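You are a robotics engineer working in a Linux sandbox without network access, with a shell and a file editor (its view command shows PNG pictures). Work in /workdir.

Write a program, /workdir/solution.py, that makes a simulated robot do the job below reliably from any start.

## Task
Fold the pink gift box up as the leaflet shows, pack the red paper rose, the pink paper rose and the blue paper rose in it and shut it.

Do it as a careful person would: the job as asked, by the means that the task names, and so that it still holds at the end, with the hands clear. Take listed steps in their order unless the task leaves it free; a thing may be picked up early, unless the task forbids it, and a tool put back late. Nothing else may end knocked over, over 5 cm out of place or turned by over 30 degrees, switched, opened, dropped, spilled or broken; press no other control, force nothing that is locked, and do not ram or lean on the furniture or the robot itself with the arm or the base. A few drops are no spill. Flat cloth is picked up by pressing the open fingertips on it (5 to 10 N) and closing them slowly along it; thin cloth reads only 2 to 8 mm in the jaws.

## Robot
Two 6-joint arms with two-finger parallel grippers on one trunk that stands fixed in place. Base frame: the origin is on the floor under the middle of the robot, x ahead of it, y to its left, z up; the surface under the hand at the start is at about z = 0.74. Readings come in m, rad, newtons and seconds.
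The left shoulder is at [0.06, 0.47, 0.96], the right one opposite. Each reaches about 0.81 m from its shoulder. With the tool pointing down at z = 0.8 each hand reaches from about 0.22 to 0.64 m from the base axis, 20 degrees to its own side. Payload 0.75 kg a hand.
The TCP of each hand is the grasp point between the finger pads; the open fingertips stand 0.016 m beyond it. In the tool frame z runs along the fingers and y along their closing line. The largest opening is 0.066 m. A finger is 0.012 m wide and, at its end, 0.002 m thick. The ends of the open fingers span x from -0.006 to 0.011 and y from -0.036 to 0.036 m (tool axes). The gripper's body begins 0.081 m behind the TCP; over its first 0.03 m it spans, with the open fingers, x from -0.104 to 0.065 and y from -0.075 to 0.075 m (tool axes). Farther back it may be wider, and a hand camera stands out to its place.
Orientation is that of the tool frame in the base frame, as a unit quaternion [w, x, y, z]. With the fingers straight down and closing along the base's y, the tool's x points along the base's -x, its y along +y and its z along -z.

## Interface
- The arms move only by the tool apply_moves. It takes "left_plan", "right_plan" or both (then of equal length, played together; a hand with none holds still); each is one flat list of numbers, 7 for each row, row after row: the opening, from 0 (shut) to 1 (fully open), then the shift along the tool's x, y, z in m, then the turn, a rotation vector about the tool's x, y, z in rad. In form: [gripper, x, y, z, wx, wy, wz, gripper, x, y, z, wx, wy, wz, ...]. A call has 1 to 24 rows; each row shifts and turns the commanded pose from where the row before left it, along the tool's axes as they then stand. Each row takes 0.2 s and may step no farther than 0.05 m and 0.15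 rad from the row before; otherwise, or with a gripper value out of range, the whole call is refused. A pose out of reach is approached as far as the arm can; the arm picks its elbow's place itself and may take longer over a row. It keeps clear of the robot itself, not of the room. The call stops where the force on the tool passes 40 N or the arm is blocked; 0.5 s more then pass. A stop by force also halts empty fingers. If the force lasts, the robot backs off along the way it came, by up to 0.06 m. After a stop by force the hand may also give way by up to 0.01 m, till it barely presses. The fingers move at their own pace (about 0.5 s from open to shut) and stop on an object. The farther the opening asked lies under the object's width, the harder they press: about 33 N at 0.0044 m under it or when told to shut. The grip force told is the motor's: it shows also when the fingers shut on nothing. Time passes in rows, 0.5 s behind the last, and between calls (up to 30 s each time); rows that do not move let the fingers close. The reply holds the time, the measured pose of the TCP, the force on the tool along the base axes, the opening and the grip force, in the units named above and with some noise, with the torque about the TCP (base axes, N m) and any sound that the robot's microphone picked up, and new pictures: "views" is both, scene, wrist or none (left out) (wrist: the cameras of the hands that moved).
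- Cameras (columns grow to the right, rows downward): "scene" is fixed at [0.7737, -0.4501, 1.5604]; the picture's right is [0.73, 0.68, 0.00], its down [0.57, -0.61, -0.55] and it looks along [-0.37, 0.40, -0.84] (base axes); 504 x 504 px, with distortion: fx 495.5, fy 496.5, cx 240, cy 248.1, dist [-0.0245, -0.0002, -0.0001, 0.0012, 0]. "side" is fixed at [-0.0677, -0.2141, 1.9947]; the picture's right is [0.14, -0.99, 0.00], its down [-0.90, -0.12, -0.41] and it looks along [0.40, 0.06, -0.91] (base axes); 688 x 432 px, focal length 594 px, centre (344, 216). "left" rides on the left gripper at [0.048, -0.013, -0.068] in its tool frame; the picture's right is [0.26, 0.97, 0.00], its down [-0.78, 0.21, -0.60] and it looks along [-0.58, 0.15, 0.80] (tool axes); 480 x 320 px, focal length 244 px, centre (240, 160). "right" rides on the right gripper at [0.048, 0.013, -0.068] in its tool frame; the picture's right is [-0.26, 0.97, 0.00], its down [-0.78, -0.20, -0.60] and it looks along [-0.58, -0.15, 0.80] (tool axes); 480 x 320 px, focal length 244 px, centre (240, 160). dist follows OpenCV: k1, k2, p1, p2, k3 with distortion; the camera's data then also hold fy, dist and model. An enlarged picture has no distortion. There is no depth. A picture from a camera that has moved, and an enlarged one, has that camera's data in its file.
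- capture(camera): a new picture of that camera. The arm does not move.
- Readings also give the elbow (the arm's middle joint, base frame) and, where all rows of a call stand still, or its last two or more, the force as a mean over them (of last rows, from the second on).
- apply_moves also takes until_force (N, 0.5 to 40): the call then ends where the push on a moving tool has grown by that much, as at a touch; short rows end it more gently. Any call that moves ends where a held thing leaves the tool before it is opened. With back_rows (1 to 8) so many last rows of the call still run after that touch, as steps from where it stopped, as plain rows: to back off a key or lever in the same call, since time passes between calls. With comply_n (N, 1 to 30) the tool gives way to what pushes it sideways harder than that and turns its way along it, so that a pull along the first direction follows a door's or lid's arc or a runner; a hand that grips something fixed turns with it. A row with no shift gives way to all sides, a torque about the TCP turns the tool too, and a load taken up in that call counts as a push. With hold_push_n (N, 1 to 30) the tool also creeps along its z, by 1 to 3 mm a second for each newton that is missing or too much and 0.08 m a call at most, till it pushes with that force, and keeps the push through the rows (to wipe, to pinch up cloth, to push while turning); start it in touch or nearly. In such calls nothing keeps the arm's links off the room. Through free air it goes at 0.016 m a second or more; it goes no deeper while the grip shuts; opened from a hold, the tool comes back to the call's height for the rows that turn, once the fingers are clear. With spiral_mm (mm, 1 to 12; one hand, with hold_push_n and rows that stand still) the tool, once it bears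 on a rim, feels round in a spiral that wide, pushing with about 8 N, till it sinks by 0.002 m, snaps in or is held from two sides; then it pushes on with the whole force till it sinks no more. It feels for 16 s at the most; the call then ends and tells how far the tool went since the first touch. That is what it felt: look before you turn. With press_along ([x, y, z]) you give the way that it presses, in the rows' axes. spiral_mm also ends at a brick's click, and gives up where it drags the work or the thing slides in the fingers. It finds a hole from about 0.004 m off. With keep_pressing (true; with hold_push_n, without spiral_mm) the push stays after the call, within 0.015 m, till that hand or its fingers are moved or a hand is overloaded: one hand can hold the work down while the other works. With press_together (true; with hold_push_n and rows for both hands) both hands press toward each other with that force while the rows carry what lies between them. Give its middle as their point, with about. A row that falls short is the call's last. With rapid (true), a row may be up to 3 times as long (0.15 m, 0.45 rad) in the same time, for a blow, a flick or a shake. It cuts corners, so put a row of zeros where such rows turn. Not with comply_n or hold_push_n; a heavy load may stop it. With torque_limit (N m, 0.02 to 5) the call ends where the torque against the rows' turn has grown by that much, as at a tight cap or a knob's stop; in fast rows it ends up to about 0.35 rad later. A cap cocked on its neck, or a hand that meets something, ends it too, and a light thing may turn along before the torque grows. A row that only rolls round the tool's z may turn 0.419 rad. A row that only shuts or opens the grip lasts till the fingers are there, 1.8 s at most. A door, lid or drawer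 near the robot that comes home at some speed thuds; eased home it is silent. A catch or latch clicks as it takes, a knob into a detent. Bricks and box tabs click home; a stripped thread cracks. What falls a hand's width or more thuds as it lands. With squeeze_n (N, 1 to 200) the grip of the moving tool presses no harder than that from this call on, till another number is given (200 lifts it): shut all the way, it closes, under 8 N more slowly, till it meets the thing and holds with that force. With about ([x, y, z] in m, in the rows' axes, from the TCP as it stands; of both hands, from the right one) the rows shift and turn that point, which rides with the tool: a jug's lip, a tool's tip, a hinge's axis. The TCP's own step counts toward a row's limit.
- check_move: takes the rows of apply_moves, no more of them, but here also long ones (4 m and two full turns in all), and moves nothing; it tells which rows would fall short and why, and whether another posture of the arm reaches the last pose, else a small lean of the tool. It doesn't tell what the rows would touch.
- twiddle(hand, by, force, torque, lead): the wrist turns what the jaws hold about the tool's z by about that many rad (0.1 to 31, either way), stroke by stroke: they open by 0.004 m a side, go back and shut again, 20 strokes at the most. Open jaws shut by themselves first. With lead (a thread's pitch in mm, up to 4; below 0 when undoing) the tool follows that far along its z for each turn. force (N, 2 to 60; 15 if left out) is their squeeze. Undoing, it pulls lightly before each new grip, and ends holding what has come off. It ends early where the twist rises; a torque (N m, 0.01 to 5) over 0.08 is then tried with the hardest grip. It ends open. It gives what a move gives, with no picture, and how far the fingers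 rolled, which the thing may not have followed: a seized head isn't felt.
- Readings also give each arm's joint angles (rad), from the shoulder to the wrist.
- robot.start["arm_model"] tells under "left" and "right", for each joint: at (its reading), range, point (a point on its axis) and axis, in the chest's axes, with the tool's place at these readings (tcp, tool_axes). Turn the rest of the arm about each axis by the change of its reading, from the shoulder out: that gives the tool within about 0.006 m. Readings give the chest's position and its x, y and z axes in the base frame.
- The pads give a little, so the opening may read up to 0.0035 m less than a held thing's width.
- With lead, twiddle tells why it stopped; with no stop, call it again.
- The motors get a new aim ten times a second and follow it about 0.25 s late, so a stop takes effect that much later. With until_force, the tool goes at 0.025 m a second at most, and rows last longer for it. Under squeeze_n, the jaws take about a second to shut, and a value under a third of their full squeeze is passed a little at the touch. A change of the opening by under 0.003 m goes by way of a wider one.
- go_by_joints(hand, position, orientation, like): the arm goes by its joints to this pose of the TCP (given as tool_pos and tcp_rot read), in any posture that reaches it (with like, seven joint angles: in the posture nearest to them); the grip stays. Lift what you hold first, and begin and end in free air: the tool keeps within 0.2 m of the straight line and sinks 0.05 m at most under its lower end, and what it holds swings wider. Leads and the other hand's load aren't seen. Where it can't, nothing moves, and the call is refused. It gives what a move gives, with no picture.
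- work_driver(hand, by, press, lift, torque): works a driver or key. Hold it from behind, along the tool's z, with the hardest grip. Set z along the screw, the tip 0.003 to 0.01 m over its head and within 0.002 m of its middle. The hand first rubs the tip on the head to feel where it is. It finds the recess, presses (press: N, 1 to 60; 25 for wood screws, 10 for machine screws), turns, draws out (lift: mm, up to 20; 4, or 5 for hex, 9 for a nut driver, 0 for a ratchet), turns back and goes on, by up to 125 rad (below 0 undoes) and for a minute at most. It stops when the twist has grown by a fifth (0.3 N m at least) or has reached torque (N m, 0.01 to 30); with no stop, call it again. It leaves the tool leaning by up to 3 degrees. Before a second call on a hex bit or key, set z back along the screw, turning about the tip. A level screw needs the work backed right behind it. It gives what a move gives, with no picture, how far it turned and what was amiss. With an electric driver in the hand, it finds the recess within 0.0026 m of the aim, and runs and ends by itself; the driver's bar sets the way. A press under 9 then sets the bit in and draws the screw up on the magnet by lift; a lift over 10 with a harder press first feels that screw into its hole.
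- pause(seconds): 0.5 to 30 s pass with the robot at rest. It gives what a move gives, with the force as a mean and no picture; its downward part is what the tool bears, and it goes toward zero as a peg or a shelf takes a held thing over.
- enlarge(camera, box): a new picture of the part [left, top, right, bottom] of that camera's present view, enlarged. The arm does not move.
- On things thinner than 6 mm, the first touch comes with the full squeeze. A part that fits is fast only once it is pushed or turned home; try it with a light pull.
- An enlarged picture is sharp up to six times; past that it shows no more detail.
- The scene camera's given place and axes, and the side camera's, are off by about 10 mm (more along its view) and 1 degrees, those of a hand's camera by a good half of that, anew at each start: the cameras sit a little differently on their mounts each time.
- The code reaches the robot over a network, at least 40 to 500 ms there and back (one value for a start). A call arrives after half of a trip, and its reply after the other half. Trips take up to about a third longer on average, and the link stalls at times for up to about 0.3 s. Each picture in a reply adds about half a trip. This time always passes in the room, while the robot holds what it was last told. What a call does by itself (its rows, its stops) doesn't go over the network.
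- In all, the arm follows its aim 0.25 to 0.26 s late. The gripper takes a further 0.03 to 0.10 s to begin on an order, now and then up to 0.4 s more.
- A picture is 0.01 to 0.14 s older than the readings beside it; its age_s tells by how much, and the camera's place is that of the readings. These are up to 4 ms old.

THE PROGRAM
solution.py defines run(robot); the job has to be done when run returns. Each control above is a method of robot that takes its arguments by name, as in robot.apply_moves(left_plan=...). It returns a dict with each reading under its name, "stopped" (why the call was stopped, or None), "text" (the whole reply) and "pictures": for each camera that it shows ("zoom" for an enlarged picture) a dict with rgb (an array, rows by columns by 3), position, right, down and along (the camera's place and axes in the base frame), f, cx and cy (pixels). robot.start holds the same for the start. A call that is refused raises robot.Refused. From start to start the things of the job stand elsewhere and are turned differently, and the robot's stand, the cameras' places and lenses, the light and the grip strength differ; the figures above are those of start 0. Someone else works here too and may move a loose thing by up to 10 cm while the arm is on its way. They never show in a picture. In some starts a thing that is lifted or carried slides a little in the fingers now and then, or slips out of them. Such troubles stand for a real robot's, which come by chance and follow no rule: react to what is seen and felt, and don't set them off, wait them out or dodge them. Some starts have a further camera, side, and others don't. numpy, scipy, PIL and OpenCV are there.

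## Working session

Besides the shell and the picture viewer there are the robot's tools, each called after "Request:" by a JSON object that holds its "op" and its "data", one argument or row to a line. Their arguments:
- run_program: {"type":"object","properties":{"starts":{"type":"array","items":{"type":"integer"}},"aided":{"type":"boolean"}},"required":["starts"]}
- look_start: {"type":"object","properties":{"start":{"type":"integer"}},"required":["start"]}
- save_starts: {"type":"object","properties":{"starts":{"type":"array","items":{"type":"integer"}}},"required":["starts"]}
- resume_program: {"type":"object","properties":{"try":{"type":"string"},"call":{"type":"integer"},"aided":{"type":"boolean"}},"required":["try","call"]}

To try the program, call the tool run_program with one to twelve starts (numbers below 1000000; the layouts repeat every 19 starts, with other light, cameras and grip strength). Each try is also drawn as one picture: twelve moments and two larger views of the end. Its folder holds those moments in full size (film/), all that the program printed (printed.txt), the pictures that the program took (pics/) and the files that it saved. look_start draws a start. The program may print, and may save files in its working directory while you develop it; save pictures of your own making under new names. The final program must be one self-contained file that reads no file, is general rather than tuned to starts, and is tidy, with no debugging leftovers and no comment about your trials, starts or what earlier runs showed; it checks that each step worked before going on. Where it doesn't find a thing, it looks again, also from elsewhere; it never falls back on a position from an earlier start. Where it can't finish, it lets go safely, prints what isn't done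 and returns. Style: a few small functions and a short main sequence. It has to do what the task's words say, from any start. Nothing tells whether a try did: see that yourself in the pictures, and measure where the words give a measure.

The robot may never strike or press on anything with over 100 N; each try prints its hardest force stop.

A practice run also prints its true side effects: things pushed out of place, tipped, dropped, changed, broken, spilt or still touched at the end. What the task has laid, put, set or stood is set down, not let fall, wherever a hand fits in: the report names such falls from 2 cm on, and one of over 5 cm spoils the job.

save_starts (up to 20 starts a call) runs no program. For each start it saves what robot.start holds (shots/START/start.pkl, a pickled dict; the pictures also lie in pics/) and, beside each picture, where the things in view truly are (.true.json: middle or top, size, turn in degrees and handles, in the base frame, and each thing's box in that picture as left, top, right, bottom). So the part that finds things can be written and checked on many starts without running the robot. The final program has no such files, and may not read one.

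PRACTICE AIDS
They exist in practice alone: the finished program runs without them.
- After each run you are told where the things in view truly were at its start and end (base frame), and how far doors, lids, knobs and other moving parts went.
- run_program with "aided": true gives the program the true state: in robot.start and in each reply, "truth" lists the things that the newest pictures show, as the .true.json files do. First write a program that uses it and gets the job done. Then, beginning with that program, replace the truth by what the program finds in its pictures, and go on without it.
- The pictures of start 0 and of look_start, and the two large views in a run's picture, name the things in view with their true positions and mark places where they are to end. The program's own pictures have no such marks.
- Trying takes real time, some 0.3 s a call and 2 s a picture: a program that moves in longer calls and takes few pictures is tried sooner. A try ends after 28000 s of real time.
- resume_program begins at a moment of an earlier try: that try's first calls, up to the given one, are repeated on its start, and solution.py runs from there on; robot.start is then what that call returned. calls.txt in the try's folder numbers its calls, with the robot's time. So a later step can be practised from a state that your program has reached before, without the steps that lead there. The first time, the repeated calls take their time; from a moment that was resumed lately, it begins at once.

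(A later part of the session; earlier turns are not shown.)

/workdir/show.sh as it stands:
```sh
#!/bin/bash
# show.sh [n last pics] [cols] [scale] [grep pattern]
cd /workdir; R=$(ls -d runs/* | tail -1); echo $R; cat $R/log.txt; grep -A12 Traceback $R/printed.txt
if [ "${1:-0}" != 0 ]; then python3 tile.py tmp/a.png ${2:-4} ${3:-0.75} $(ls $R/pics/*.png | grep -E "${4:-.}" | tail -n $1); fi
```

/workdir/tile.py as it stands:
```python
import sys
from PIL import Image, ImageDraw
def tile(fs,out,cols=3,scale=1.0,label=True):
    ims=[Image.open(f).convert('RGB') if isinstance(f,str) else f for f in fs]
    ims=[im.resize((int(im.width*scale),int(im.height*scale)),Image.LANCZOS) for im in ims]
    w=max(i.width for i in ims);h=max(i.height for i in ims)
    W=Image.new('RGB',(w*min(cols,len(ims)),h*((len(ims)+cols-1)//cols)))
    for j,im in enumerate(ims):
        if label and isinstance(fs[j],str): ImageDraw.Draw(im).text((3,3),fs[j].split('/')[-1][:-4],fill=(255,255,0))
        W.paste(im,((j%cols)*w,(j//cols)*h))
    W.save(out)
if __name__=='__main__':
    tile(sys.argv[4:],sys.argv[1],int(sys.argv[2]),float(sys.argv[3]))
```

```bash
cd /workdir; ./show.sh 8 4 0.75 | grep -v "^view"
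```

```text
runs/009_start8
(array([ 0.3707, -0.0706, -0.1694]), np.float64(0.6437274268466235), np.float64(2.561810383736083)) [array([ 0.006 , -0.0004,  0.0063, -0.0288,  0.0042, -0.0454,  0.0043, -0.0045, -0.0015,  0.0001, -0.0007,  0.0009,  0.0019,  0.0004, -0.002 , -0.    ,  0.0012,  0.0001]), array([ 0.0067,  0.0037, -0.014 ,  0.0006,  0.0137, -0.0755, -0.003 ,  0.0027,  0.0016, -0.0001,  0.0007,  0.0005, -0.0017, -0.004 ,  0.0128, -0.0025, -0.0046, -0.0053])]
t 62.37307691574097
KEPT s0 at call 46
[47] z6  l:[31.1 22.2  7.3] aim+[-1.1 -2.1  1.2] F[-6.  6.  5.] op0.4 |  box=[0.371, -0.074, 0.741],170.0,0
[48] z0  l:[33.4 20.   7.3] aim+[-3.4 -0.1 -4.8] F[-6.  4.  6.] op0.4 |  box=[0.373, -0.076, 0.741],170.0,0
[49] z-10  l:[36.7 16.6  7. ] aim+[ -6.7   3.2 -14.6] F[-9.  8. 14.] op0.4 |  box=[0.375, -0.08, 0.741],170.0,0
[50] z10  r:[-125.7  -17.4   15.5] aim+[-2.2 -2.7 -5.5] F[1. 0. 3.] op0.2 |  box=[0.375, -0.08, 0.741],170.0,0
[51] z4  r:[-125.6  -18.6    8.1] aim+[-2.4 -1.5 -4.1] F[-0. -1.  2.] op0.2 |  box=[0.375, -0.08, 0.741],170.0,0
[52] z0  r:[-125.7  -18.3    4. ] aim+[-2.2 -1.7 -4. ] F[-0.  1.  2.] op0.2 |  box=[0.375, -0.08, 0.741],170.0,0
[53] z-2  r:[-125.9  -19.1    0.8] aim+[-2.  -1.  -2.8] F[-0. -0.  3.] op0.2 |  box=[0.375, -0.081, 0.741],170.0,0
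[54] z-4  r:[-125.8  -18.6   -0.4] aim+[-2.2 -1.4 -3.6] F[-0. -0.  3.] op0.2 |  box=[0.375, -0.081, 0.741],170.0,0
[55] x-122  r:[-124.1  -19.5   -0.3] aim+[ 2.1 -0.5 -1.7] F[-2. -3.  1.] op0.2 |  box=[0.375, -0.081, 0.741],170.0,0
[56] x-118  r:[-118.4  -20.4    0. ] aim+[ 0.4  0.4 -2. ] F[-1. -3.  2.] op0.2 |  box=[0.375, -0.081, 0.741],170.0,0
[57] x-114  r:[-115.2  -19.9    0.7] aim+[ 1.3 -0.1 -2.7] F[-3. -3.  2.] op0.2 |  box=[0.376, -0.081, 0.741],170.0,0
[61] a10  r:[-116.1  -22.4    2.2] aim+[0.3 2.4 7.7] F[ 1.  2. -4.] op0.2 |  box=[0.376, -0.081, 0.741],170.0,0
[62] a20  r:[-115.9  -23.3    7.4] aim+[1.8 3.3 9.2] F[-0.  1. -4.] op0.2 |  box=[0.376, -0.081, 0.741],170.0,0
[66] a30  r:[-113.3  -24.2   13.1] aim+[2.2 4.3 9.9] F[-0.  0. -3.] op0.2 |  box=[0.376, -0.081, 0.741],170.0,0
[67] a45  r:[-106.5  -25.    21.1] aim+[ 1.9  5.1 10.2] F[-0.  0. -4.] op0.2 |  box=[0.376, -0.081, 0.741],170.0,0
[71] a60  r:[-98.7 -25.1  28.1] aim+[2.3 5.1 9.5] F[-0. -0. -4.] op0.2 |  box=[0.376, -0.081, 0.741],170.0,0
[72] a75  r:[-89.1 -24.7  32.5] aim+[2.4 4.7 9.1] F[-1. -0. -3.] op0.2 |  box=[0.376, -0.081, 0.741],170.0,0
[73] a90  r:[-78.4 -22.8  37.1] aim+[2.  2.7 5.8] F[-2. -1. -1.] op0.2 |  box=[0.376, -0.081, 0.741],170.0,0
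```

View /workdir/tmp/a.png

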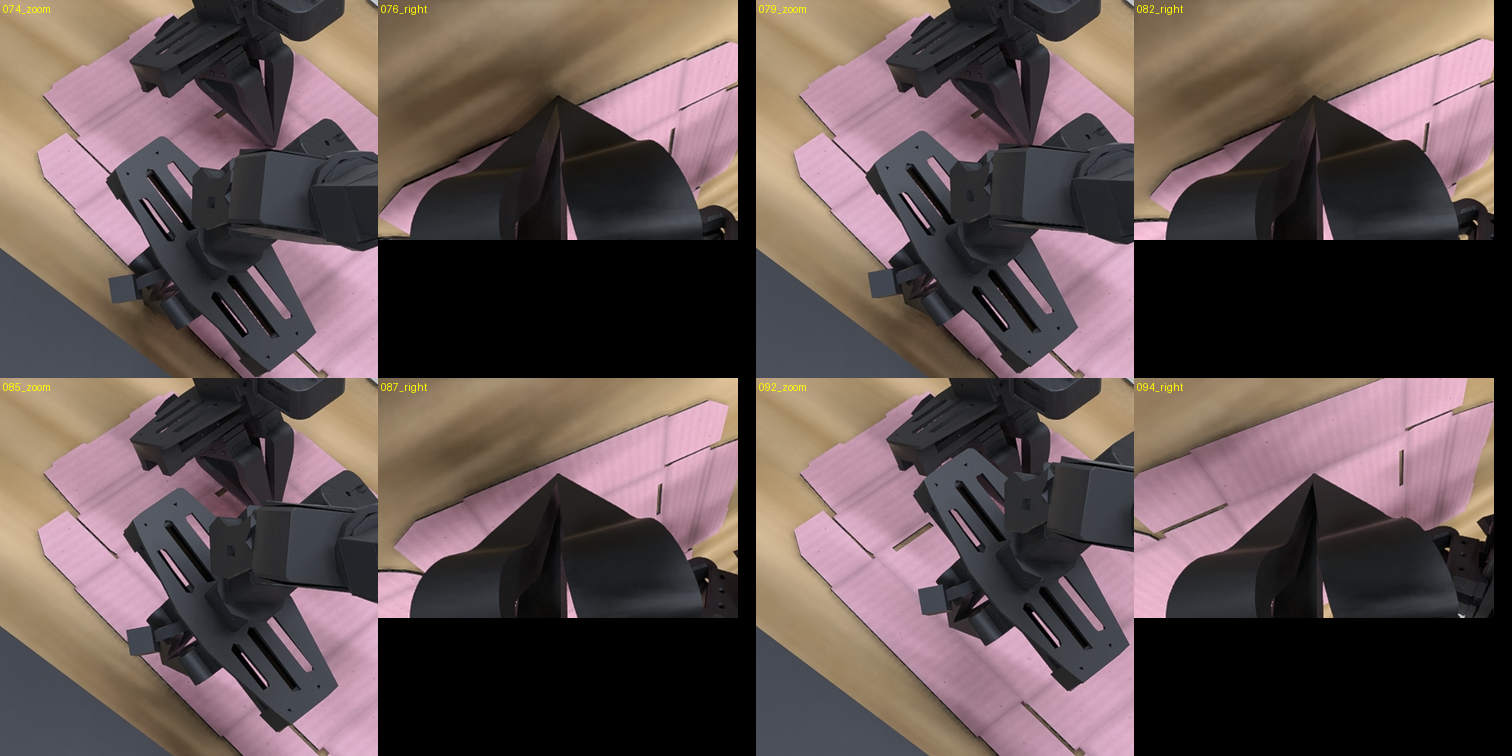

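```bash
cd /workdir && ls && ls dev runs && cat mk.sh show.sh && cat dev/core.py
```

```text
dev
geom.py
mk.sh
pics
rect.py
runs
shots
show.sh
solution.py
start0
tile.py
tmp
dev:
PARTS
cal1.py
cal2.py
core.py
dbg.py
e1.py
e2.py
e3.py
e4.py
fing.py
flat.py
kin0.py
lib.py
ortho.py
t1.py
t2.py
vis0.py
vision.py

runs:
002_start5
003_start0
004_start13
005_start8
006_start8
007_start8
008_start8
009_start8
#!/bin/bash
# mk.sh experiment [state.pkl]
cd /workdir; cat $(cat dev/PARTS) dev/dbg.py dev/$1.py > solution.py
if [ -n "$2" ]; then echo "BLOB='$(base64 -w0 $2)'" >> solution.py; fi
python3 -c "import ast;ast.parse(open('solution.py').read())"
#!/bin/bash
# show.sh [n last pics] [cols] [scale] [grep pattern]
cd /workdir; R=$(ls -d runs/* | tail -1); echo $R; cat $R/log.txt; grep -A12 Traceback $R/printed.txt
if [ "${1:-0}" != 0 ]; then python3 tile.py tmp/a.png ${2:-4} ${3:-0.75} $(ls $R/pics/*.png | grep -E "${4:-.}" | tail -n $1); fi
"""Folds the pink gift box as its leaflet shows, packs the three paper roses and shuts it."""
import cv2
import numpy as np
from scipy.ndimage import map_coordinates
from scipy.optimize import least_squares
from scipy.spatial.transform import Rotation

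MM = 0.001
HANDS = ("left", "right")
TABLE_Z = 0.74
FULL_OPENING = 0.066
TIP = np.array([3.2, 0.0, 16.0]) * MM     # middle of the shut fingertips, tool frame


class Failed(Exception):
    """A step could not be done."""


# ---------------------------------------------------------------- geometry

def turn(vector):
    """Rotation matrix of a rotation vector."""
    return cv2.Rodrigues(np.asarray(vector, float))[0]


def turn_vector(matrix):
    return Rotation.from_matrix(matrix).as_rotvec()


def about(axis, degrees):
    """Rotation matrix about x, y or z (0, 1, 2)."""
    return turn(np.eye(3)[axis] * np.radians(degrees))


def frame(rotation=np.eye(3), origin=(0, 0, 0)):
    result = np.eye(4)
    result[:3, :3], result[:3, 3] = rotation, origin
    return result


def twist(six):
    return frame(turn(six[:3]), six[3:])


def pivot(point, vector):
    """Frame that turns about an axis through a point."""
    rotation = turn(vector)
    return frame(rotation, point - rotation @ point)


def inverse(pose):
    return frame(pose[:3, :3].T, -pose[:3, :3].T @ pose[:3, 3])


def carry(pose, points):
    return np.asarray(points) @ pose[:3, :3].T + pose[:3, 3]


def unit(vectors):
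    vectors = np.asarray(vectors, float)
    return vectors / (np.linalg.norm(vectors, axis=-1, keepdims=True) + 1e-12)


def gap(start, end):
    """Shift and turn (base axes) that lead from one pose to another."""
    return np.r_[end[:3, 3] - start[:3, 3], turn_vector(end[:3, :3] @ start[:3, :3].T)]


def camera_frame(picture):
    axes = Rotation.from_matrix(np.c_[picture["right"], picture["down"], picture["along"]])
    return frame(axes.as_matrix(), picture["position"])


def nudged(pose, six):
    return frame(turn(six[3:]) @ pose[:3, :3], pose[:3, 3] + six[:3])


# ---------------------------------------------------------------- arms

class Arm:
    """Kinematics of one arm. Its poses are those of the point between the fingertips."""

    def __init__(self, start, name):
        model = start["arm_model"][name]
        self.name = name
        self.used = [i for i, (low, high) in enumerate(model["range"]) if high > low]
        chest = np.array(start["chest position"])
        self.points = np.array(model["point"])[self.used] + chest
        self.axes = unit(np.array(model["axis"])[self.used])
        self.zero = np.array(model["at"])[self.used]
        self.limits = np.array(model["range"])[self.used] + [0.06, -0.06]
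        axes = Rotation.from_matrix(np.array(model["tool_axes"]).T).as_matrix()
        self.home = frame(axes, model["tcp"] + chest) @ frame(origin=TIP)
        self.errors = np.zeros(18)      # of the joints' zeros, the arm's foot and the camera's mount
        self.read(start)
        self.aim = self.reading
        self.camera = inverse(self.reading) @ camera_frame(start["pictures"][name])
        self.grip = min(1.0, self.opening / FULL_OPENING)

    def read(self, reply):
        w, x, y, z = reply[self.name + "_tcp_rot"]
        tool = frame(Rotation.from_quat([x, y, z, w]).as_matrix(), reply[self.name + "_tool_pos"])
        self.reading = tool @ frame(origin=TIP)
        self.joints = np.array(reply[self.name + "_joint angles"])[self.used]
        self.opening = reply[self.name + "_opening"]

    def links(self, joints):
        result = [np.eye(4)]
        for point, axis, angle in zip(self.points, self.axes, joints - self.zero):
            result.append(result[-1] @ pivot(point, axis * angle))
        return result

    def correction(self, joints, errors=None):
        """Frame that takes what is read at these joint angles to where it truly is."""
        errors = self.errors if errors is None else errors
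        foot = frame(origin=self.points[1]) @ twist(errors[6:12]) @ frame(origin=-self.points[1])
        return foot @ self.links(joints + errors[:6])[-1] @ inverse(self.links(joints)[-1])

    @property
    def pose(self):
        return self.correction(self.joints) @ self.reading

    def solve(self, pose, joints):
        """Joint angles near the given ones at which the arm reads this pose, or None."""
        for _ in range(40):
            links = self.links(joints)
            now = links[-1] @ self.home
            miss = gap(now, pose)
            if np.abs(miss).max() < 1e-4:
                return joints
            axes = np.array([link[:3, :3] @ axis for link, axis in zip(links, self.axes)])
            points = np.array([carry(link, point) for link, point in zip(links, self.points)])
            slope = np.c_[np.cross(axes, now[:3, 3] - points), axes].T
            step = np.linalg.solve(slope.T @ slope + 1e-5 * np.eye(6), slope.T @ miss)
            joints = np.clip(joints + step / max(1, np.abs(step).max() / 0.3), *self.limits.T)
        return None

    def order(self, pose, joints):
        """What to command for a true pose, with the joint angles that it leads to."""
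        for _ in range(2):
            aim = inverse(self.correction(joints)) @ pose
            joints = self.solve(aim, joints)
            if joints is None:
                raise Failed(f"the {self.name} arm does not reach {np.round(pose[:3, 3], 3)}")
        return aim, joints


class Rig:
    """Moves the arms along true poses and takes pictures with true camera poses."""

    def __init__(self, robot):
        self.robot = robot
        self.arms = {hand: Arm(robot.start, hand) for hand in HANDS}
        self.reply = robot.start

    def note(self, reply):
        self.reply = reply
        for arm in self.arms.values():
            arm.read(reply)

    def rows(self, paths, step, swing):
        """Cuts paths of (pose, grip) into rows; gives each row with the aim that it ends at."""
        rows = {hand: [] for hand in paths}
        state = {hand: (self.arms[hand].aim, self.arms[hand].joints) for hand in paths}
        for goals in zip(*paths.values()):
            starts = [self.arms[h].correction(state[h][1]) @ state[h][0] for h in paths]
            gaps = [gap(start, pose) for start, (pose, _) in zip(starts, goals)]
            count = max(int(max(np.linalg.norm(g[:3]) / step, np.linalg.norm(g[3:]) / swing) + 0.95)
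                        for g in gaps) or 1
            for hand, start, way, (_, grip) in zip(paths, starts, gaps, goals):
                for i in range(1, count + 1):
                    before = state[hand][0] @ frame(origin=-TIP)
                    state[hand] = self.arms[hand].order(nudged(start, way * i / count), state[hand][1])
                    move = inverse(before) @ state[hand][0] @ frame(origin=-TIP)
                    rows[hand].append(([grip, *move[:3, 3], *turn_vector(move[:3, :3])], state[hand][0]))
        return rows

    def move(self, paths, step=0.03, swing=0.11, **options):
        rows = self.rows(paths, step, swing)
        for first in range(0, len(next(iter(rows.values()))), 24):
            parts = {hand: rows[hand][first:first + 24] for hand in rows}
            plans = {hand + "_plan": [float(x) for row, _ in part for x in row] for hand, part in parts.items()}
            self.note(self.robot.apply_moves(**plans, **options))
            cut_short = self.reply["stopped"] or "out of reach" in self.reply["text"]
            for hand, part in parts.items():
                arm = self.arms[hand]
                arm.aim, arm.grip = (arm.reading if cut_short else part[-1][1]), part[-1][0][0]
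            if cut_short:
                return False
        return True

    def go(self, hand, *poses, grip=None, **options):
        grip = self.arms[hand].grip if grip is None else grip
        return self.move({hand: [(pose, grip) for pose in poses]}, **options)

    def wait(self, seconds):
        self.note(self.robot.pause(seconds=seconds))

    def look(self, camera):
        if camera in HANDS:
            self.wait(0.6)
        picture = self.robot.capture(camera=camera)["pictures"][camera]
        return View(picture, self.arms.get(camera))
```

```bash
cd /workdir && cat dev/vision.py dev/flat.py dev/dbg.py
```

```text
# ---------------------------------------------------------------- pictures

class View:
    """A picture with its camera."""

    def __init__(self, picture, arm=None):
        self.picture, self.arm = picture, arm
        self.rgb = picture["rgb"].astype(np.float32)
        self.pose = self.given = camera_frame(picture)
        if arm:
            self.joints, self.opening = arm.joints, arm.opening
            self.place()
        red, green, blue = np.moveaxis(self.rgb, 2, 0)
        self.pinkness = cv2.GaussianBlur(red + blue - 2 * green, (0, 0), 0.7)
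        self.brightness = cv2.GaussianBlur(self.rgb.max(axis=2), (0, 0), 0.7)
        dark = cv2.morphologyEx((self.rgb.mean(axis=2) < 75).astype(np.uint8), cv2.MORPH_OPEN, np.ones((7, 7)))
        self.blocked = cv2.dilate(dark, np.ones((9, 9)))

    def place(self, errors=None):
        """Sets the hand camera's true pose from what is known of its arm's errors."""
        errors = self.arm.errors if errors is None else errors
        self.pose = self.arm.correction(self.joints, errors) @ self.given @ twist(errors[12:])
        return self.pose

    def misses(self, points, found, normals, pose=None):
        return ((self.project(points, pose) - found) * normals).sum(axis=1)

    def project(self, points, pose=None):
        local = carry(inverse(self.pose if pose is None else pose), points)
        flat = local[..., :2] / np.maximum(local[..., 2:], 1e-3)
        lens = self.picture
        if "dist" in lens:
            k1, k2, p1, p2 = lens["dist"][:4]
            x, y = np.clip(flat[..., 0], -1.5, 1.5), np.clip(flat[..., 1], -1.5, 1.5)
            r2 = x * x + y * y
            flat = flat * (1 + k1 * r2 + k2 * r2 * r2)[..., None] + np.stack(
                [2 * p1 * x * y + p2 * (r2 + 2 * x * x), p1 * (r2 + 2 * y * y) + 2 * p2 * x * y], -1)
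        return flat * [lens["f"], lens.get("fy", lens["f"])] + [lens["cx"] - 0.5, lens["cy"] - 0.5]

    def normals(self, points, along, inside, pose=None):
        """Pixels of points on edges, and the edges' outward normals in the picture."""
        pixels = self.project(points, pose)
        tangent = unit(self.project(points + along * 1e-4, pose) - pixels)
        normal = np.c_[tangent[:, 1], -tangent[:, 0]]
        side = np.sign(((pixels - self.project(inside, pose)) * normal).sum(axis=1))
        return pixels, normal * side[:, None]


def sample(image, pixels, outside=np.nan, order=1):
    return map_coordinates(image, [pixels[..., 1], pixels[..., 0]], order=order, cval=outside)


def find_steps(image, pixels, normals, reach, blocked=None):
    """Where the image falls most steeply along each normal, and by how much."""
    offsets = np.arange(-reach - 2, reach + 2.01, 0.5)
    line = pixels[:, None] + normals[:, None] * offsets[None, :, None]
    values = sample(image, line)
    fall = np.nan_to_num(values[:, :-6] - values[:, 6:])
    if blocked is not None:
        fall *= sample(blocked, line[:, 3:-3], 1, 0) == 0
    index, best = np.arange(len(pixels)), fall[:, 1:-1].argmax(axis=1) + 1
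    before, peak, after = (fall[index, best + k] for k in (-1, 0, 1))
    fine = 0.5 * np.clip(0.5 * (before - after) / (before - 2 * peak + after - 1e-6), -1, 1)
    return pixels + normals * (offsets[3:-3][best] + fine)[:, None], peak * (np.minimum(before, after) > 0)


# ---------------------------------------------------------------- calibration

def finger_edges(opening):
    """Points on the fingers' outlines, the edges' directions and points inside (tool frame)."""
    points, along, inside = [], [], []
    for sign in (1, -1):
        y = opening / 2 - 0.13 * MM
        top, low, outer = (np.array([x * MM, sign * (y + t * MM), 0.016]) for x, t in ((8.1, 0), (-1.76, 0), (8.1, 1.38)))
        lines = [(outer, np.array([0.217, sign * 0.391, -1]) * 0.03)]
        if opening > 0.02:
            lines += [(top, low - top), (low, np.array([-0.326, sign * 0.082, -1]) * 0.03)]
        for start, span in lines:
            for share in np.linspace(0.12, 0.88, 8):
                points.append(start + span * share)
                along.append(unit(span))
                inside.append([0.002, sign * (y + 0.004), 0])
    return np.array(points), np.array(along), np.array(inside)


def fit_edges(measure, count, spread, reaches):
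    """Fits numbers to picture edges. measure(x, reach) gives a function from x to pixel misses.

    Returns the numbers, the information that the edges hold about them, and the misses."""
    x = np.zeros(count)
    for reach in reaches:
        misses = measure(x, reach)
        fit = least_squares(lambda x: np.r_[misses(x), 0.3 * x / spread], x, loss="cauchy",
                            f_scale=max(0.5, reach / 5), x_scale=spread, max_nfev=12)
        x = fit.x
    slope = fit.jac[:-count]
    return x, slope.T @ slope / 0.5 ** 2, np.abs(fit.fun[:-count])


def whitener(information, play):
    """Weights for a measured pose that also has this much play."""
    covariance = np.linalg.inv(information + np.eye(len(play))) + np.diag(np.square(play))
    return np.linalg.cholesky(np.linalg.inv(covariance)).T


def measure_mount(views):
    """How the hand camera sits, from the outlines of the fingers, with weights."""
    camera = frame(origin=TIP) @ views[0].arm.camera

    def measure(x, reach):
        seen = []
        for view in views:
            points, along, inside = finger_edges(view.opening)
            pixels, normals = view.normals(points, along, inside, camera @ twist(x))
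            found, strength = find_steps(-np.minimum(view.brightness, 170), pixels, normals, reach)
            seen.append((view, *(values[strength > 40] for values in (points, found, normals))))
        return lambda x: np.concatenate([view.misses(*edges, camera @ twist(x)) for view, *edges in seen])
    mount, information, misses = fit_edges(measure, 6, np.repeat([0.006, 0.004], 3), (40, 30, 20, 12, 6, 3, 2))
    if len(misses) < 20 * len(views) or np.median(misses) > 0.5:
        raise Failed("the hand camera does not show the fingers as expected")
    return mount, whitener(information / len(views), np.full(6, 1e-4))

CARD = 2.5 * MM
_half=[(22,166.9),(23.3,169.6),(55,169.6),(56.6,166.9),(66,166.9),(69,120),(74.7,120),(74.7,128.6),(102.7,128.6),(112.6,108.7),(112.6,73.8),(114.7,73.8),(114.7,-73.8),(112.8,-73.8),(112.8,-103.5),(102.6,-123.3),(75,-123.3),(68,-122),(68,-126),(74,-127.2),(84.3,-134.7),(94,-147.2),(102.4,-164.6),(102.4,-242.3),(68.3,-255.5),(67.5,-262.8),(62,-263),(50.5,-296.9)]
OUTLINE = np.array(_half+[(-x,y) for x,y in _half[::-1]])*MM

def outline_edges():
    points, along = [], []
    for a, b in zip(OUTLINE, np.roll(OUTLINE, -1, 0)):
        length = np.linalg.norm(b - a)
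        if length > 0.009:
            count = max(1, int((length - 0.004) / 0.005))
            for share in (np.arange(count) + 0.5) / count:
                points.append([*(a + unit(b - a) * (0.002 + share * (length - 0.004))), CARD])
                along.append([*unit(b - a), 0])
    points, along = np.array(points), np.array(along)
    return points, along, points + np.cross(along, [0, 0, 1]) * 0.002

def planar(x, y, angle):
    return frame(turn([0, 0, angle]), (x, y, TABLE_Z))

def outline_seen(view, box, reach):
    points, along, inside = outline_edges()
    pixels, normals = view.normals(carry(box, points), along @ box[:3, :3].T, carry(box, inside))
    found, strength = find_steps(view.pinkness, pixels, normals, reach, view.blocked)
    good = (strength > 30) & (carry(inverse(view.pose) @ box, points)[:, 2] > 0.02)
    return points[good], found[good], normals[good]

def measure_camera(view, box):
    """The camera's pose in the frame of the flat blank, with weights; None if it does not show it."""
    start = view.place()

    def measure(x, reach):
        view.pose = start @ twist(x)
        points, found, normals = outline_seen(view, box, reach)
        return lambda x: view.misses(carry(box, points), found, normals, start @ twist(x))
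    x, information, misses = fit_edges(measure, 6, np.repeat([0.06, 0.02], 3), (40, 25, 16, 10, 6, 3, 2))
    log('view', len(misses), np.median(misses), x)
    if len(misses) < 50 or np.percentile(misses, 75) > 0.5:
        return None
    return inverse(box) @ start @ twist(x), whitener(information, np.repeat([0.002, 0.0006], 3))

def untwist(pose):
    return np.r_[turn_vector(pose[:3, :3]), pose[:3, 3]]

def calibrate_arms(rig, views, place):
    """Fits both arms' errors and the blank's place (x, y, angle) to hand pictures of the blank."""
    spread = np.tile(np.repeat([0.01, 0.02, 0.06, 0.005, 0.003, 0.005, 0.004], [3, 2, 1, 3, 3, 3, 3]), 2)
    mounts = [measure_mount([view for view in views if view.arm.name == hand]) for hand in HANDS]
    for hand, (mount, _) in zip(HANDS, mounts):
        rig.arms[hand].errors[12:] = mount
    seen = [(view, measure_camera(view, planar(*place))) for view in views]

    def misses(x):
        errors = dict(zip(HANDS, x[:36].reshape(2, 18)))
        parts = [weights @ untwist(inverse(planar(*x[36:]) @ camera) @ view.place(errors[view.arm.name]))
                 for view, (camera, weights) in (pair for pair in seen if pair[1])]
        parts += [weights @ (errors[hand][12:] - mount) for hand, (mount, weights) in zip(HANDS, mounts)]
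        return np.concatenate(parts + [x[:36] / spread])
    fit = least_squares(misses, np.r_[np.zeros(36), place], loss="soft_l1", f_scale=2.5, x_scale=0.01)
    for hand, errors in zip(HANDS, fit.x[:36].reshape(2, 18)):
        rig.arms[hand].errors = errors
    return fit.x[36:], fit.fun.std(), np.abs(fit.fun).max()

DOWN = np.diag([-1.0, 1.0, -1.0])

def hand_pose(box, point, lean=(0, 0), spin=0):
    """Fingertip pose at a point (mm, box frame); the wrist leans toward +X and +Y by these degrees."""
    tilt = turn(np.radians([-lean[1], lean[0], 0]))
    return box @ frame(tilt @ about(2, spin) @ DOWN, np.array(point, float) * MM)

def park_pose(hand):
    return frame(DOWN, (0.3, 0.3 if hand == "left" else -0.42, 0.98))

def viewing_pose(arm, box, point, distance, lean, spin):
    """Pose from which the hand camera sees a point (mm, box frame) just above the fingertips."""
    pose = hand_pose(box, point, lean, spin)
    spot = carry(arm.camera, unit([0, -0.3, 1]) * distance * MM)
    return pose @ frame(origin=-spot)

def calibrate(rig, place):
    box = planar(*place)
    views = []
    rig.move({hand: [(park_pose(hand), 1.0)] for hand in HANDS})
    for hand, s in (("left", 1), ("right", -1)):
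        own = []
        arm = rig.arms[hand]
        y0 = 30 if hand == "left" else -90
        for point, d, lean, spin in (((0, y0+s*30, 0), 330, (0, s * 20), 0), ((0, y0, 0), 260, (0, s * 20), -s * 90), ((0, y0 + s * 40, 0), 200, (0, s * 35), -s * 60),
                                  ((0, y0, 0), 240, (-10, s * 25), -s * 150), ((0, y0, 0), 220, (10, s * 35), -s * 20), ((0, y0+s*30, 0), 260, (-20, s * 40), s * 50), ((0, y0+s*50, 0), 240, (-10, s*10), s * 20)):
            try:
                rig.go(hand, viewing_pose(arm, box, point, d, lean, spin), grip=1, step=0.035, swing=0.1)
            except Failed as e:
                log(e); continue
            own.append(rig.look(hand))
        views += own
        rig.go(hand, park_pose(hand))
    pickle.dump([(v.picture,v.arm.name,v.joints,v.opening) for v in views],open('views.pkl','wb'))
    out = calibrate_arms(rig, views, place)
    log(out, [rig.arms[h].errors for h in HANDS])
    return out[0]

import pickle, time, os
np.set_printoptions(precision=4,suppress=True,linewidth=200)
LOG=open('log.txt','w')
def log(*a): print(*a,file=LOG,flush=True)
SHORT={'left side':'Ls','right side':'Rs','left front ear':'LF','right front ear':'RF','left back ear':'LB','right back ear':'RB','front wall':'fw','wall top':'wt','inner wall':'iw','back wall':'bw','lid':'lid','left lid wing':'Lw','right lid wing':'Rw','lid flap':'fl'}
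class Spy:
    """wraps the robot, keeps the truth"""
    def __init__(s,robot):
        s._r=robot; s.Refused=robot.Refused; s.start=robot.start; s.truth={}; s.n=0; s.fresh=set(); s.eat(robot.start)
    def eat(s,r):
        for t in r.get('truth',[]):
            k=t['name'].replace('pink gift box','').strip(); s.truth[k]=t; s.fresh.add(k)
        if 'sound' in r or 'click' in r['text'] or 'thud' in r['text']: log('   call',s.n,'SOUND',[l for l in r['text'].split('\n') if 'sound' in l or 'click' in l or 'thud' in l])
        if r['stopped']: log('   call',s.n,'STOPPED',r['stopped'])
        if 'out of reach' in r['text']: log('   call',s.n,[l for l in r['text'].split('\n') if 'out of reach' in l])
        return r
    def __getattr__(s,n):
        def f(**k):
            r=getattr(s._r,n)(**k); s.n+=1; return s.eat(r)
        return f
    def angles(s):
        o=' '.join(f"{SHORT[k]}={s.truth[k]['now']:.0f}" for k in SHORT if k in s.fresh and abs(s.truth[k]['now'])>0.5)
        if '' in s.fresh: t=s.truth['']; o+=f" box={t['centre']},{t['yaw']},{t['tilt']}"
        s.fresh=set(); return o
    def place(s):
        t=s.truth['']; return np.array([t['centre'][0],t['centre'][1],np.radians((t['yaw']%360)-180)])
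def zoom(rig,c,P,half):
    pic=FIXED[c]; d=np.array(P)-pic['position']; z=d@pic['along']
    u,v=pic['cx']+pic['f']*(d@pic['right'])/z,pic['cy']+pic['f']*(d@pic['down'])/z; H,W=pic['shape']; a=half*pic['f']/z; b=a*H/W
    u=np.clip(u,a,W-a); v=np.clip(v,b,H-b)
    return rig.robot.enlarge(camera=c,box=[int(u-a),int(v-b),int(u+a),int(v+b)])['pictures']['zoom']
FIXED={}
def keep(rig,name,**extra):
    pickle.dump(dict(arms=rig.arms,FIXED=FIXED,extra=extra,n=rig.robot.n),open(name+'.pkl','wb')) if 0 else None
    pickle.dump(dict(arms={h:a.__dict__ for h,a in rig.arms.items()},FIXED=FIXED,extra=extra,n=rig.robot.n),open(name+'.pkl','wb')); log('KEPT',name,'at call',rig.robot.n)
def begin(robot):
    spy=Spy(robot)
    for c in ('scene','side'):
        p=robot.start.get('pictures',{}).get(c)
        if p: FIXED[c]={**{k:v for k,v in p.items() if k!='rgb'},'shape':p['rgb'].shape[:2]}
    return Rig(spy)
def restore(robot,blob):
    import base64
    d=pickle.loads(base64.b64decode(blob)); rig=Rig.__new__(Rig); rig.robot=Spy(robot); rig.robot.n=d['n']; rig.reply=robot.start; rig.arms={}
    for h,a in d['arms'].items(): rig.arms[h]=Arm.__new__(Arm); rig.arms[h].__dict__.update(a)
    FIXED.update(d['FIXED']); return rig,d['extra']
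def state(rig,box,tag,*hands):
    s=''
    for h in hands:
        a=rig.arms[h]; p=carry(inverse(box),a.pose[:3,3])*1e3; e=(a.aim[:3,3]-a.reading[:3,3])@box[:3,:3]*1e3
        s+=f" {h[0]}:{np.round(p,1)} aim+{np.round(e,1)} F{np.round(np.array(rig.reply[h+'_force'])@box[:3,:3],0)} op{a.opening*1e3:.1f}"
    log(f'[{rig.robot.n}]',tag,s,'|',rig.robot.angles())
TRACK=[]
_move=Rig.move
def _logged(s,paths,**k):
    before={h:s.arms[h].solve(s.arms[h].aim,s.arms[h].joints) for h in paths}; qb={h:s.arms[h].joints for h in paths}
    ok=_move(s,paths,**k)
    for h in paths:
        a=s.arms[h]; TRACK.append((h,ok,before[h],a.solve(a.aim,a.joints),qb[h],a.joints,a.pose[2,3],s.reply[h+'_force']))
    pickle.dump(TRACK,open('track.pkl','wb'))
    return ok
Rig.move=_logged
def settle(rig,h,goal,tol=1.0,n=4,w=(1,1,1)):
    a=rig.arms[h]
    for i in range(n):
        m=gap(a.pose,goal); m[:3]*=w
        if np.abs(m[:3]).max()<tol*MM: break
        m[3:]=0; m[:3]=np.clip(m[:3],-.008,.008)
        rig.go(h,nudged(a.correction(a.joints)@a.aim,m))
def shift(rig,h,box,d,**k):
    a=rig.arms[h]; rig.go(h,nudged(a.correction(a.joints)@a.aim,np.r_[box[:3,:3]@(np.array(d)*MM),0,0,0]),**k)
```

View /workdir/start0/pics/000_scene.png

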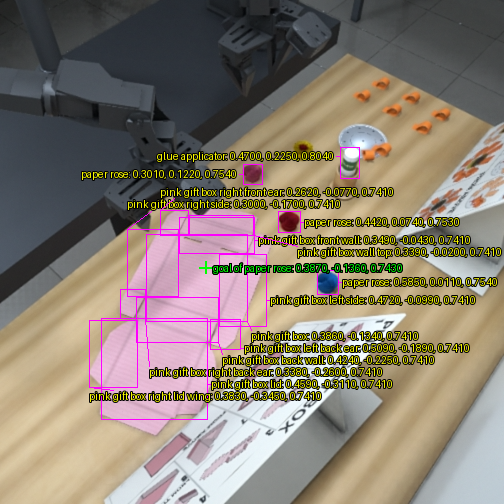

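```bash
cd /workdir && cat dev/e4.py && cat runs/009_start8/log.txt | grep -v ^view | tail -40 && ls runs/009_start8 runs/009_start8/pics | head -60; ls tmp pics
```

```text
def run(robot):
    rig=begin(robot); t=time.time()
    place=calibrate(rig,rig.robot.place()); log('t',time.time()-t)
    for a in rig.arms.values(): a.errors[:]=0
    box=planar(0.36,-0.07,0)
    H=lambda p,l,s: hand_pose(box,p,l,s)
    arm=rig.arms['right']
    def err(): return np.round(gap(arm.aim,arm.reading)*[1e3,1e3,1e3,57,57,57],1)
    rig.go('right',H((0,0,80),(0,-20),0),grip=0); log('arrive',err())
    for i in range(3): rig.note(robot.pause(seconds=1)); log('pause',err())
    p=np.array([0,0,80.])
    for ax in (2,0,1):
        for d in (-20,3,3,3,10,-3,-3,-3):
            p[ax]+=d; rig.go('right',H(p,(0,-20),0)); e=err(); rig.note(robot.pause(seconds=1)); log(ax,d,e,err()[:3])
    # platform probing
    for lean,spin in (((0,0),0),((0,0),90),((0,0),180),((0,-20),180),((-20,0),180),((0,-40),180),((0,-40),0),((0,-40),90),((-20,-30),90),((-20,-30),135),((-20,-30),45),((-30,0),90)):
        lo,hi=-200,0
        for it in range(6):
            m=(lo+hi)/2; a=arm.aim@frame(origin=-TIP); rows=[]
            for q in (H((0,0,80),lean,spin),H((0,0,0),lean,spin),H((m,0,0),lean,spin)):
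                b=q@frame(origin=-TIP); d=inverse(a)@b; v=turn_vector(d[:3,:3]); rows+=[0,*d[:3,3],*v]; a=b
                if spin==180 and len(rows)==7 and v[2]>0: rows[4:7]=list(v*(1-2*np.pi/np.linalg.norm(v)))
            tx=robot.check_move(right_plan=[float(x) for x in rows])['text']
            if 'row' in tx and 'short' in tx: lo=m; why=tx
            else: hi=m
        log(lean,spin,'min x',0.36+hi/1000,why[:110])
    log(tx)
(array([ 0.3707, -0.0706, -0.1694]), np.float64(0.6437274268466235), np.float64(2.561810383736083)) [array([ 0.006 , -0.0004,  0.0063, -0.0288,  0.0042, -0.0454,  0.0043, -0.0045, -0.0015,  0.0001, -0.0007,  0.0009,  0.0019,  0.0004, -0.002 , -0.    ,  0.0012,  0.0001]), array([ 0.0067,  0.0037, -0.014 ,  0.0006,  0.0137, -0.0755, -0.003 ,  0.0027,  0.0016, -0.0001,  0.0007,  0.0005, -0.0017, -0.004 ,  0.0128, -0.0025, -0.0046, -0.0053])]
t 62.37307691574097
KEPT s0 at call 46
[47] z6  l:[31.1 22.2  7.3] aim+[-1.1 -2.1  1.2] F[-6.  6.  5.] op0.4 |  box=[0.371, -0.074, 0.741],170.0,0
[48] z0  l:[33.4 20.   7.3] aim+[-3.4 -0.1 -4.8] F[-6.  4.  6.] op0.4 |  box=[0.373, -0.076, 0.741],170.0,0
[49] z-10  l:[36.7 16.6  7. ] aim+[ -6.7   3.2 -14.6] F[-9.  8. 14.] op0.4 |  box=[0.375, -0.08, 0.741],170.0,0
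[50] z10  r:[-125.7  -17.4   15.5] aim+[-2.2 -2.7 -5.5] F[1. 0. 3.] op0.2 |  box=[0.375, -0.08, 0.741],170.0,0
[51] z4  r:[-125.6  -18.6    8.1] aim+[-2.4 -1.5 -4.1] F[-0. -1.  2.] op0.2 |  box=[0.375, -0.08, 0.741],170.0,0
[52] z0  r:[-125.7  -18.3    4. ] aim+[-2.2 -1.7 -4. ] F[-0.  1.  2.] op0.2 |  box=[0.375, -0.08, 0.741],170.0,0
[53] z-2  r:[-125.9  -19.1    0.8] aim+[-2.  -1.  -2.8] F[-0. -0.  3.] op0.2 |  box=[0.375, -0.081, 0.741],170.0,0
[54] z-4  r:[-125.8  -18.6   -0.4] aim+[-2.2 -1.4 -3.6] F[-0. -0.  3.] op0.2 |  box=[0.375, -0.081, 0.741],170.0,0
[55] x-122  r:[-124.1  -19.5   -0.3] aim+[ 2.1 -0.5 -1.7] F[-2. -3.  1.] op0.2 |  box=[0.375, -0.081, 0.741],170.0,0
[56] x-118  r:[-118.4  -20.4    0. ] aim+[ 0.4  0.4 -2. ] F[-1. -3.  2.] op0.2 |  box=[0.375, -0.081, 0.741],170.0,0
[57] x-114  r:[-115.2  -19.9    0.7] aim+[ 1.3 -0.1 -2.7] F[-3. -3.  2.] op0.2 |  box=[0.376, -0.081, 0.741],170.0,0
[61] a10  r:[-116.1  -22.4    2.2] aim+[0.3 2.4 7.7] F[ 1.  2. -4.] op0.2 |  box=[0.376, -0.081, 0.741],170.0,0
[62] a20  r:[-115.9  -23.3    7.4] aim+[1.8 3.3 9.2] F[-0.  1. -4.] op0.2 |  box=[0.376, -0.081, 0.741],170.0,0
[66] a30  r:[-113.3  -24.2   13.1] aim+[2.2 4.3 9.9] F[-0.  0. -3.] op0.2 |  box=[0.376, -0.081, 0.741],170.0,0
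[67] a45  r:[-106.5  -25.    21.1] aim+[ 1.9  5.1 10.2] F[-0.  0. -4.] op0.2 |  box=[0.376, -0.081, 0.741],170.0,0
[71] a60  r:[-98.7 -25.1  28.1] aim+[2.3 5.1 9.5] F[-0. -0. -4.] op0.2 |  box=[0.376, -0.081, 0.741],170.0,0
[72] a75  r:[-89.1 -24.7  32.5] aim+[2.4 4.7 9.1] F[-1. -0. -3.] op0.2 |  box=[0.376, -0.081, 0.741],170.0,0
[73] a90  r:[-78.4 -22.8  37.1] aim+[2.  2.7 5.8] F[-2. -1. -1.] op0.2 |  box=[0.376, -0.081, 0.741],170.0,0
runs/009_start8:
calls.txt
film
film.png
log.txt
pics
printed.txt
s0.pkl
solution.py
track.pkl
views.pkl

runs/009_start8/pics:
000_left.json
000_left.png
000_right.json
000_right.png
000_scene.json
000_scene.png
000_side.json
000_side.png
005_left.json
005_left.png
009_left.json
009_left.png
013_left.json
013_left.png
017_left.json
017_left.png
021_left.json
021_left.png
025_left.json
025_left.png
028_left.json
028_left.png
033_right.json
033_right.png
037_right.json
037_right.png
041_right.json
041_right.png
045_right.json
045_right.png
049_right.json
049_right.png
053_right.json
053_right.png
057_right.json
057_right.png
074_zoom.json
074_zoom.png
076_right.json
076_right.png
079_zoom.json
079_zoom.png
082_right.json
082_right.png
085_zoom.json
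085_zoom.png
087_right.json
pics:

tmp:
a.png
leaf.png
scenes0.png
scenes12.png
scenes18.png
scenes6.png
```

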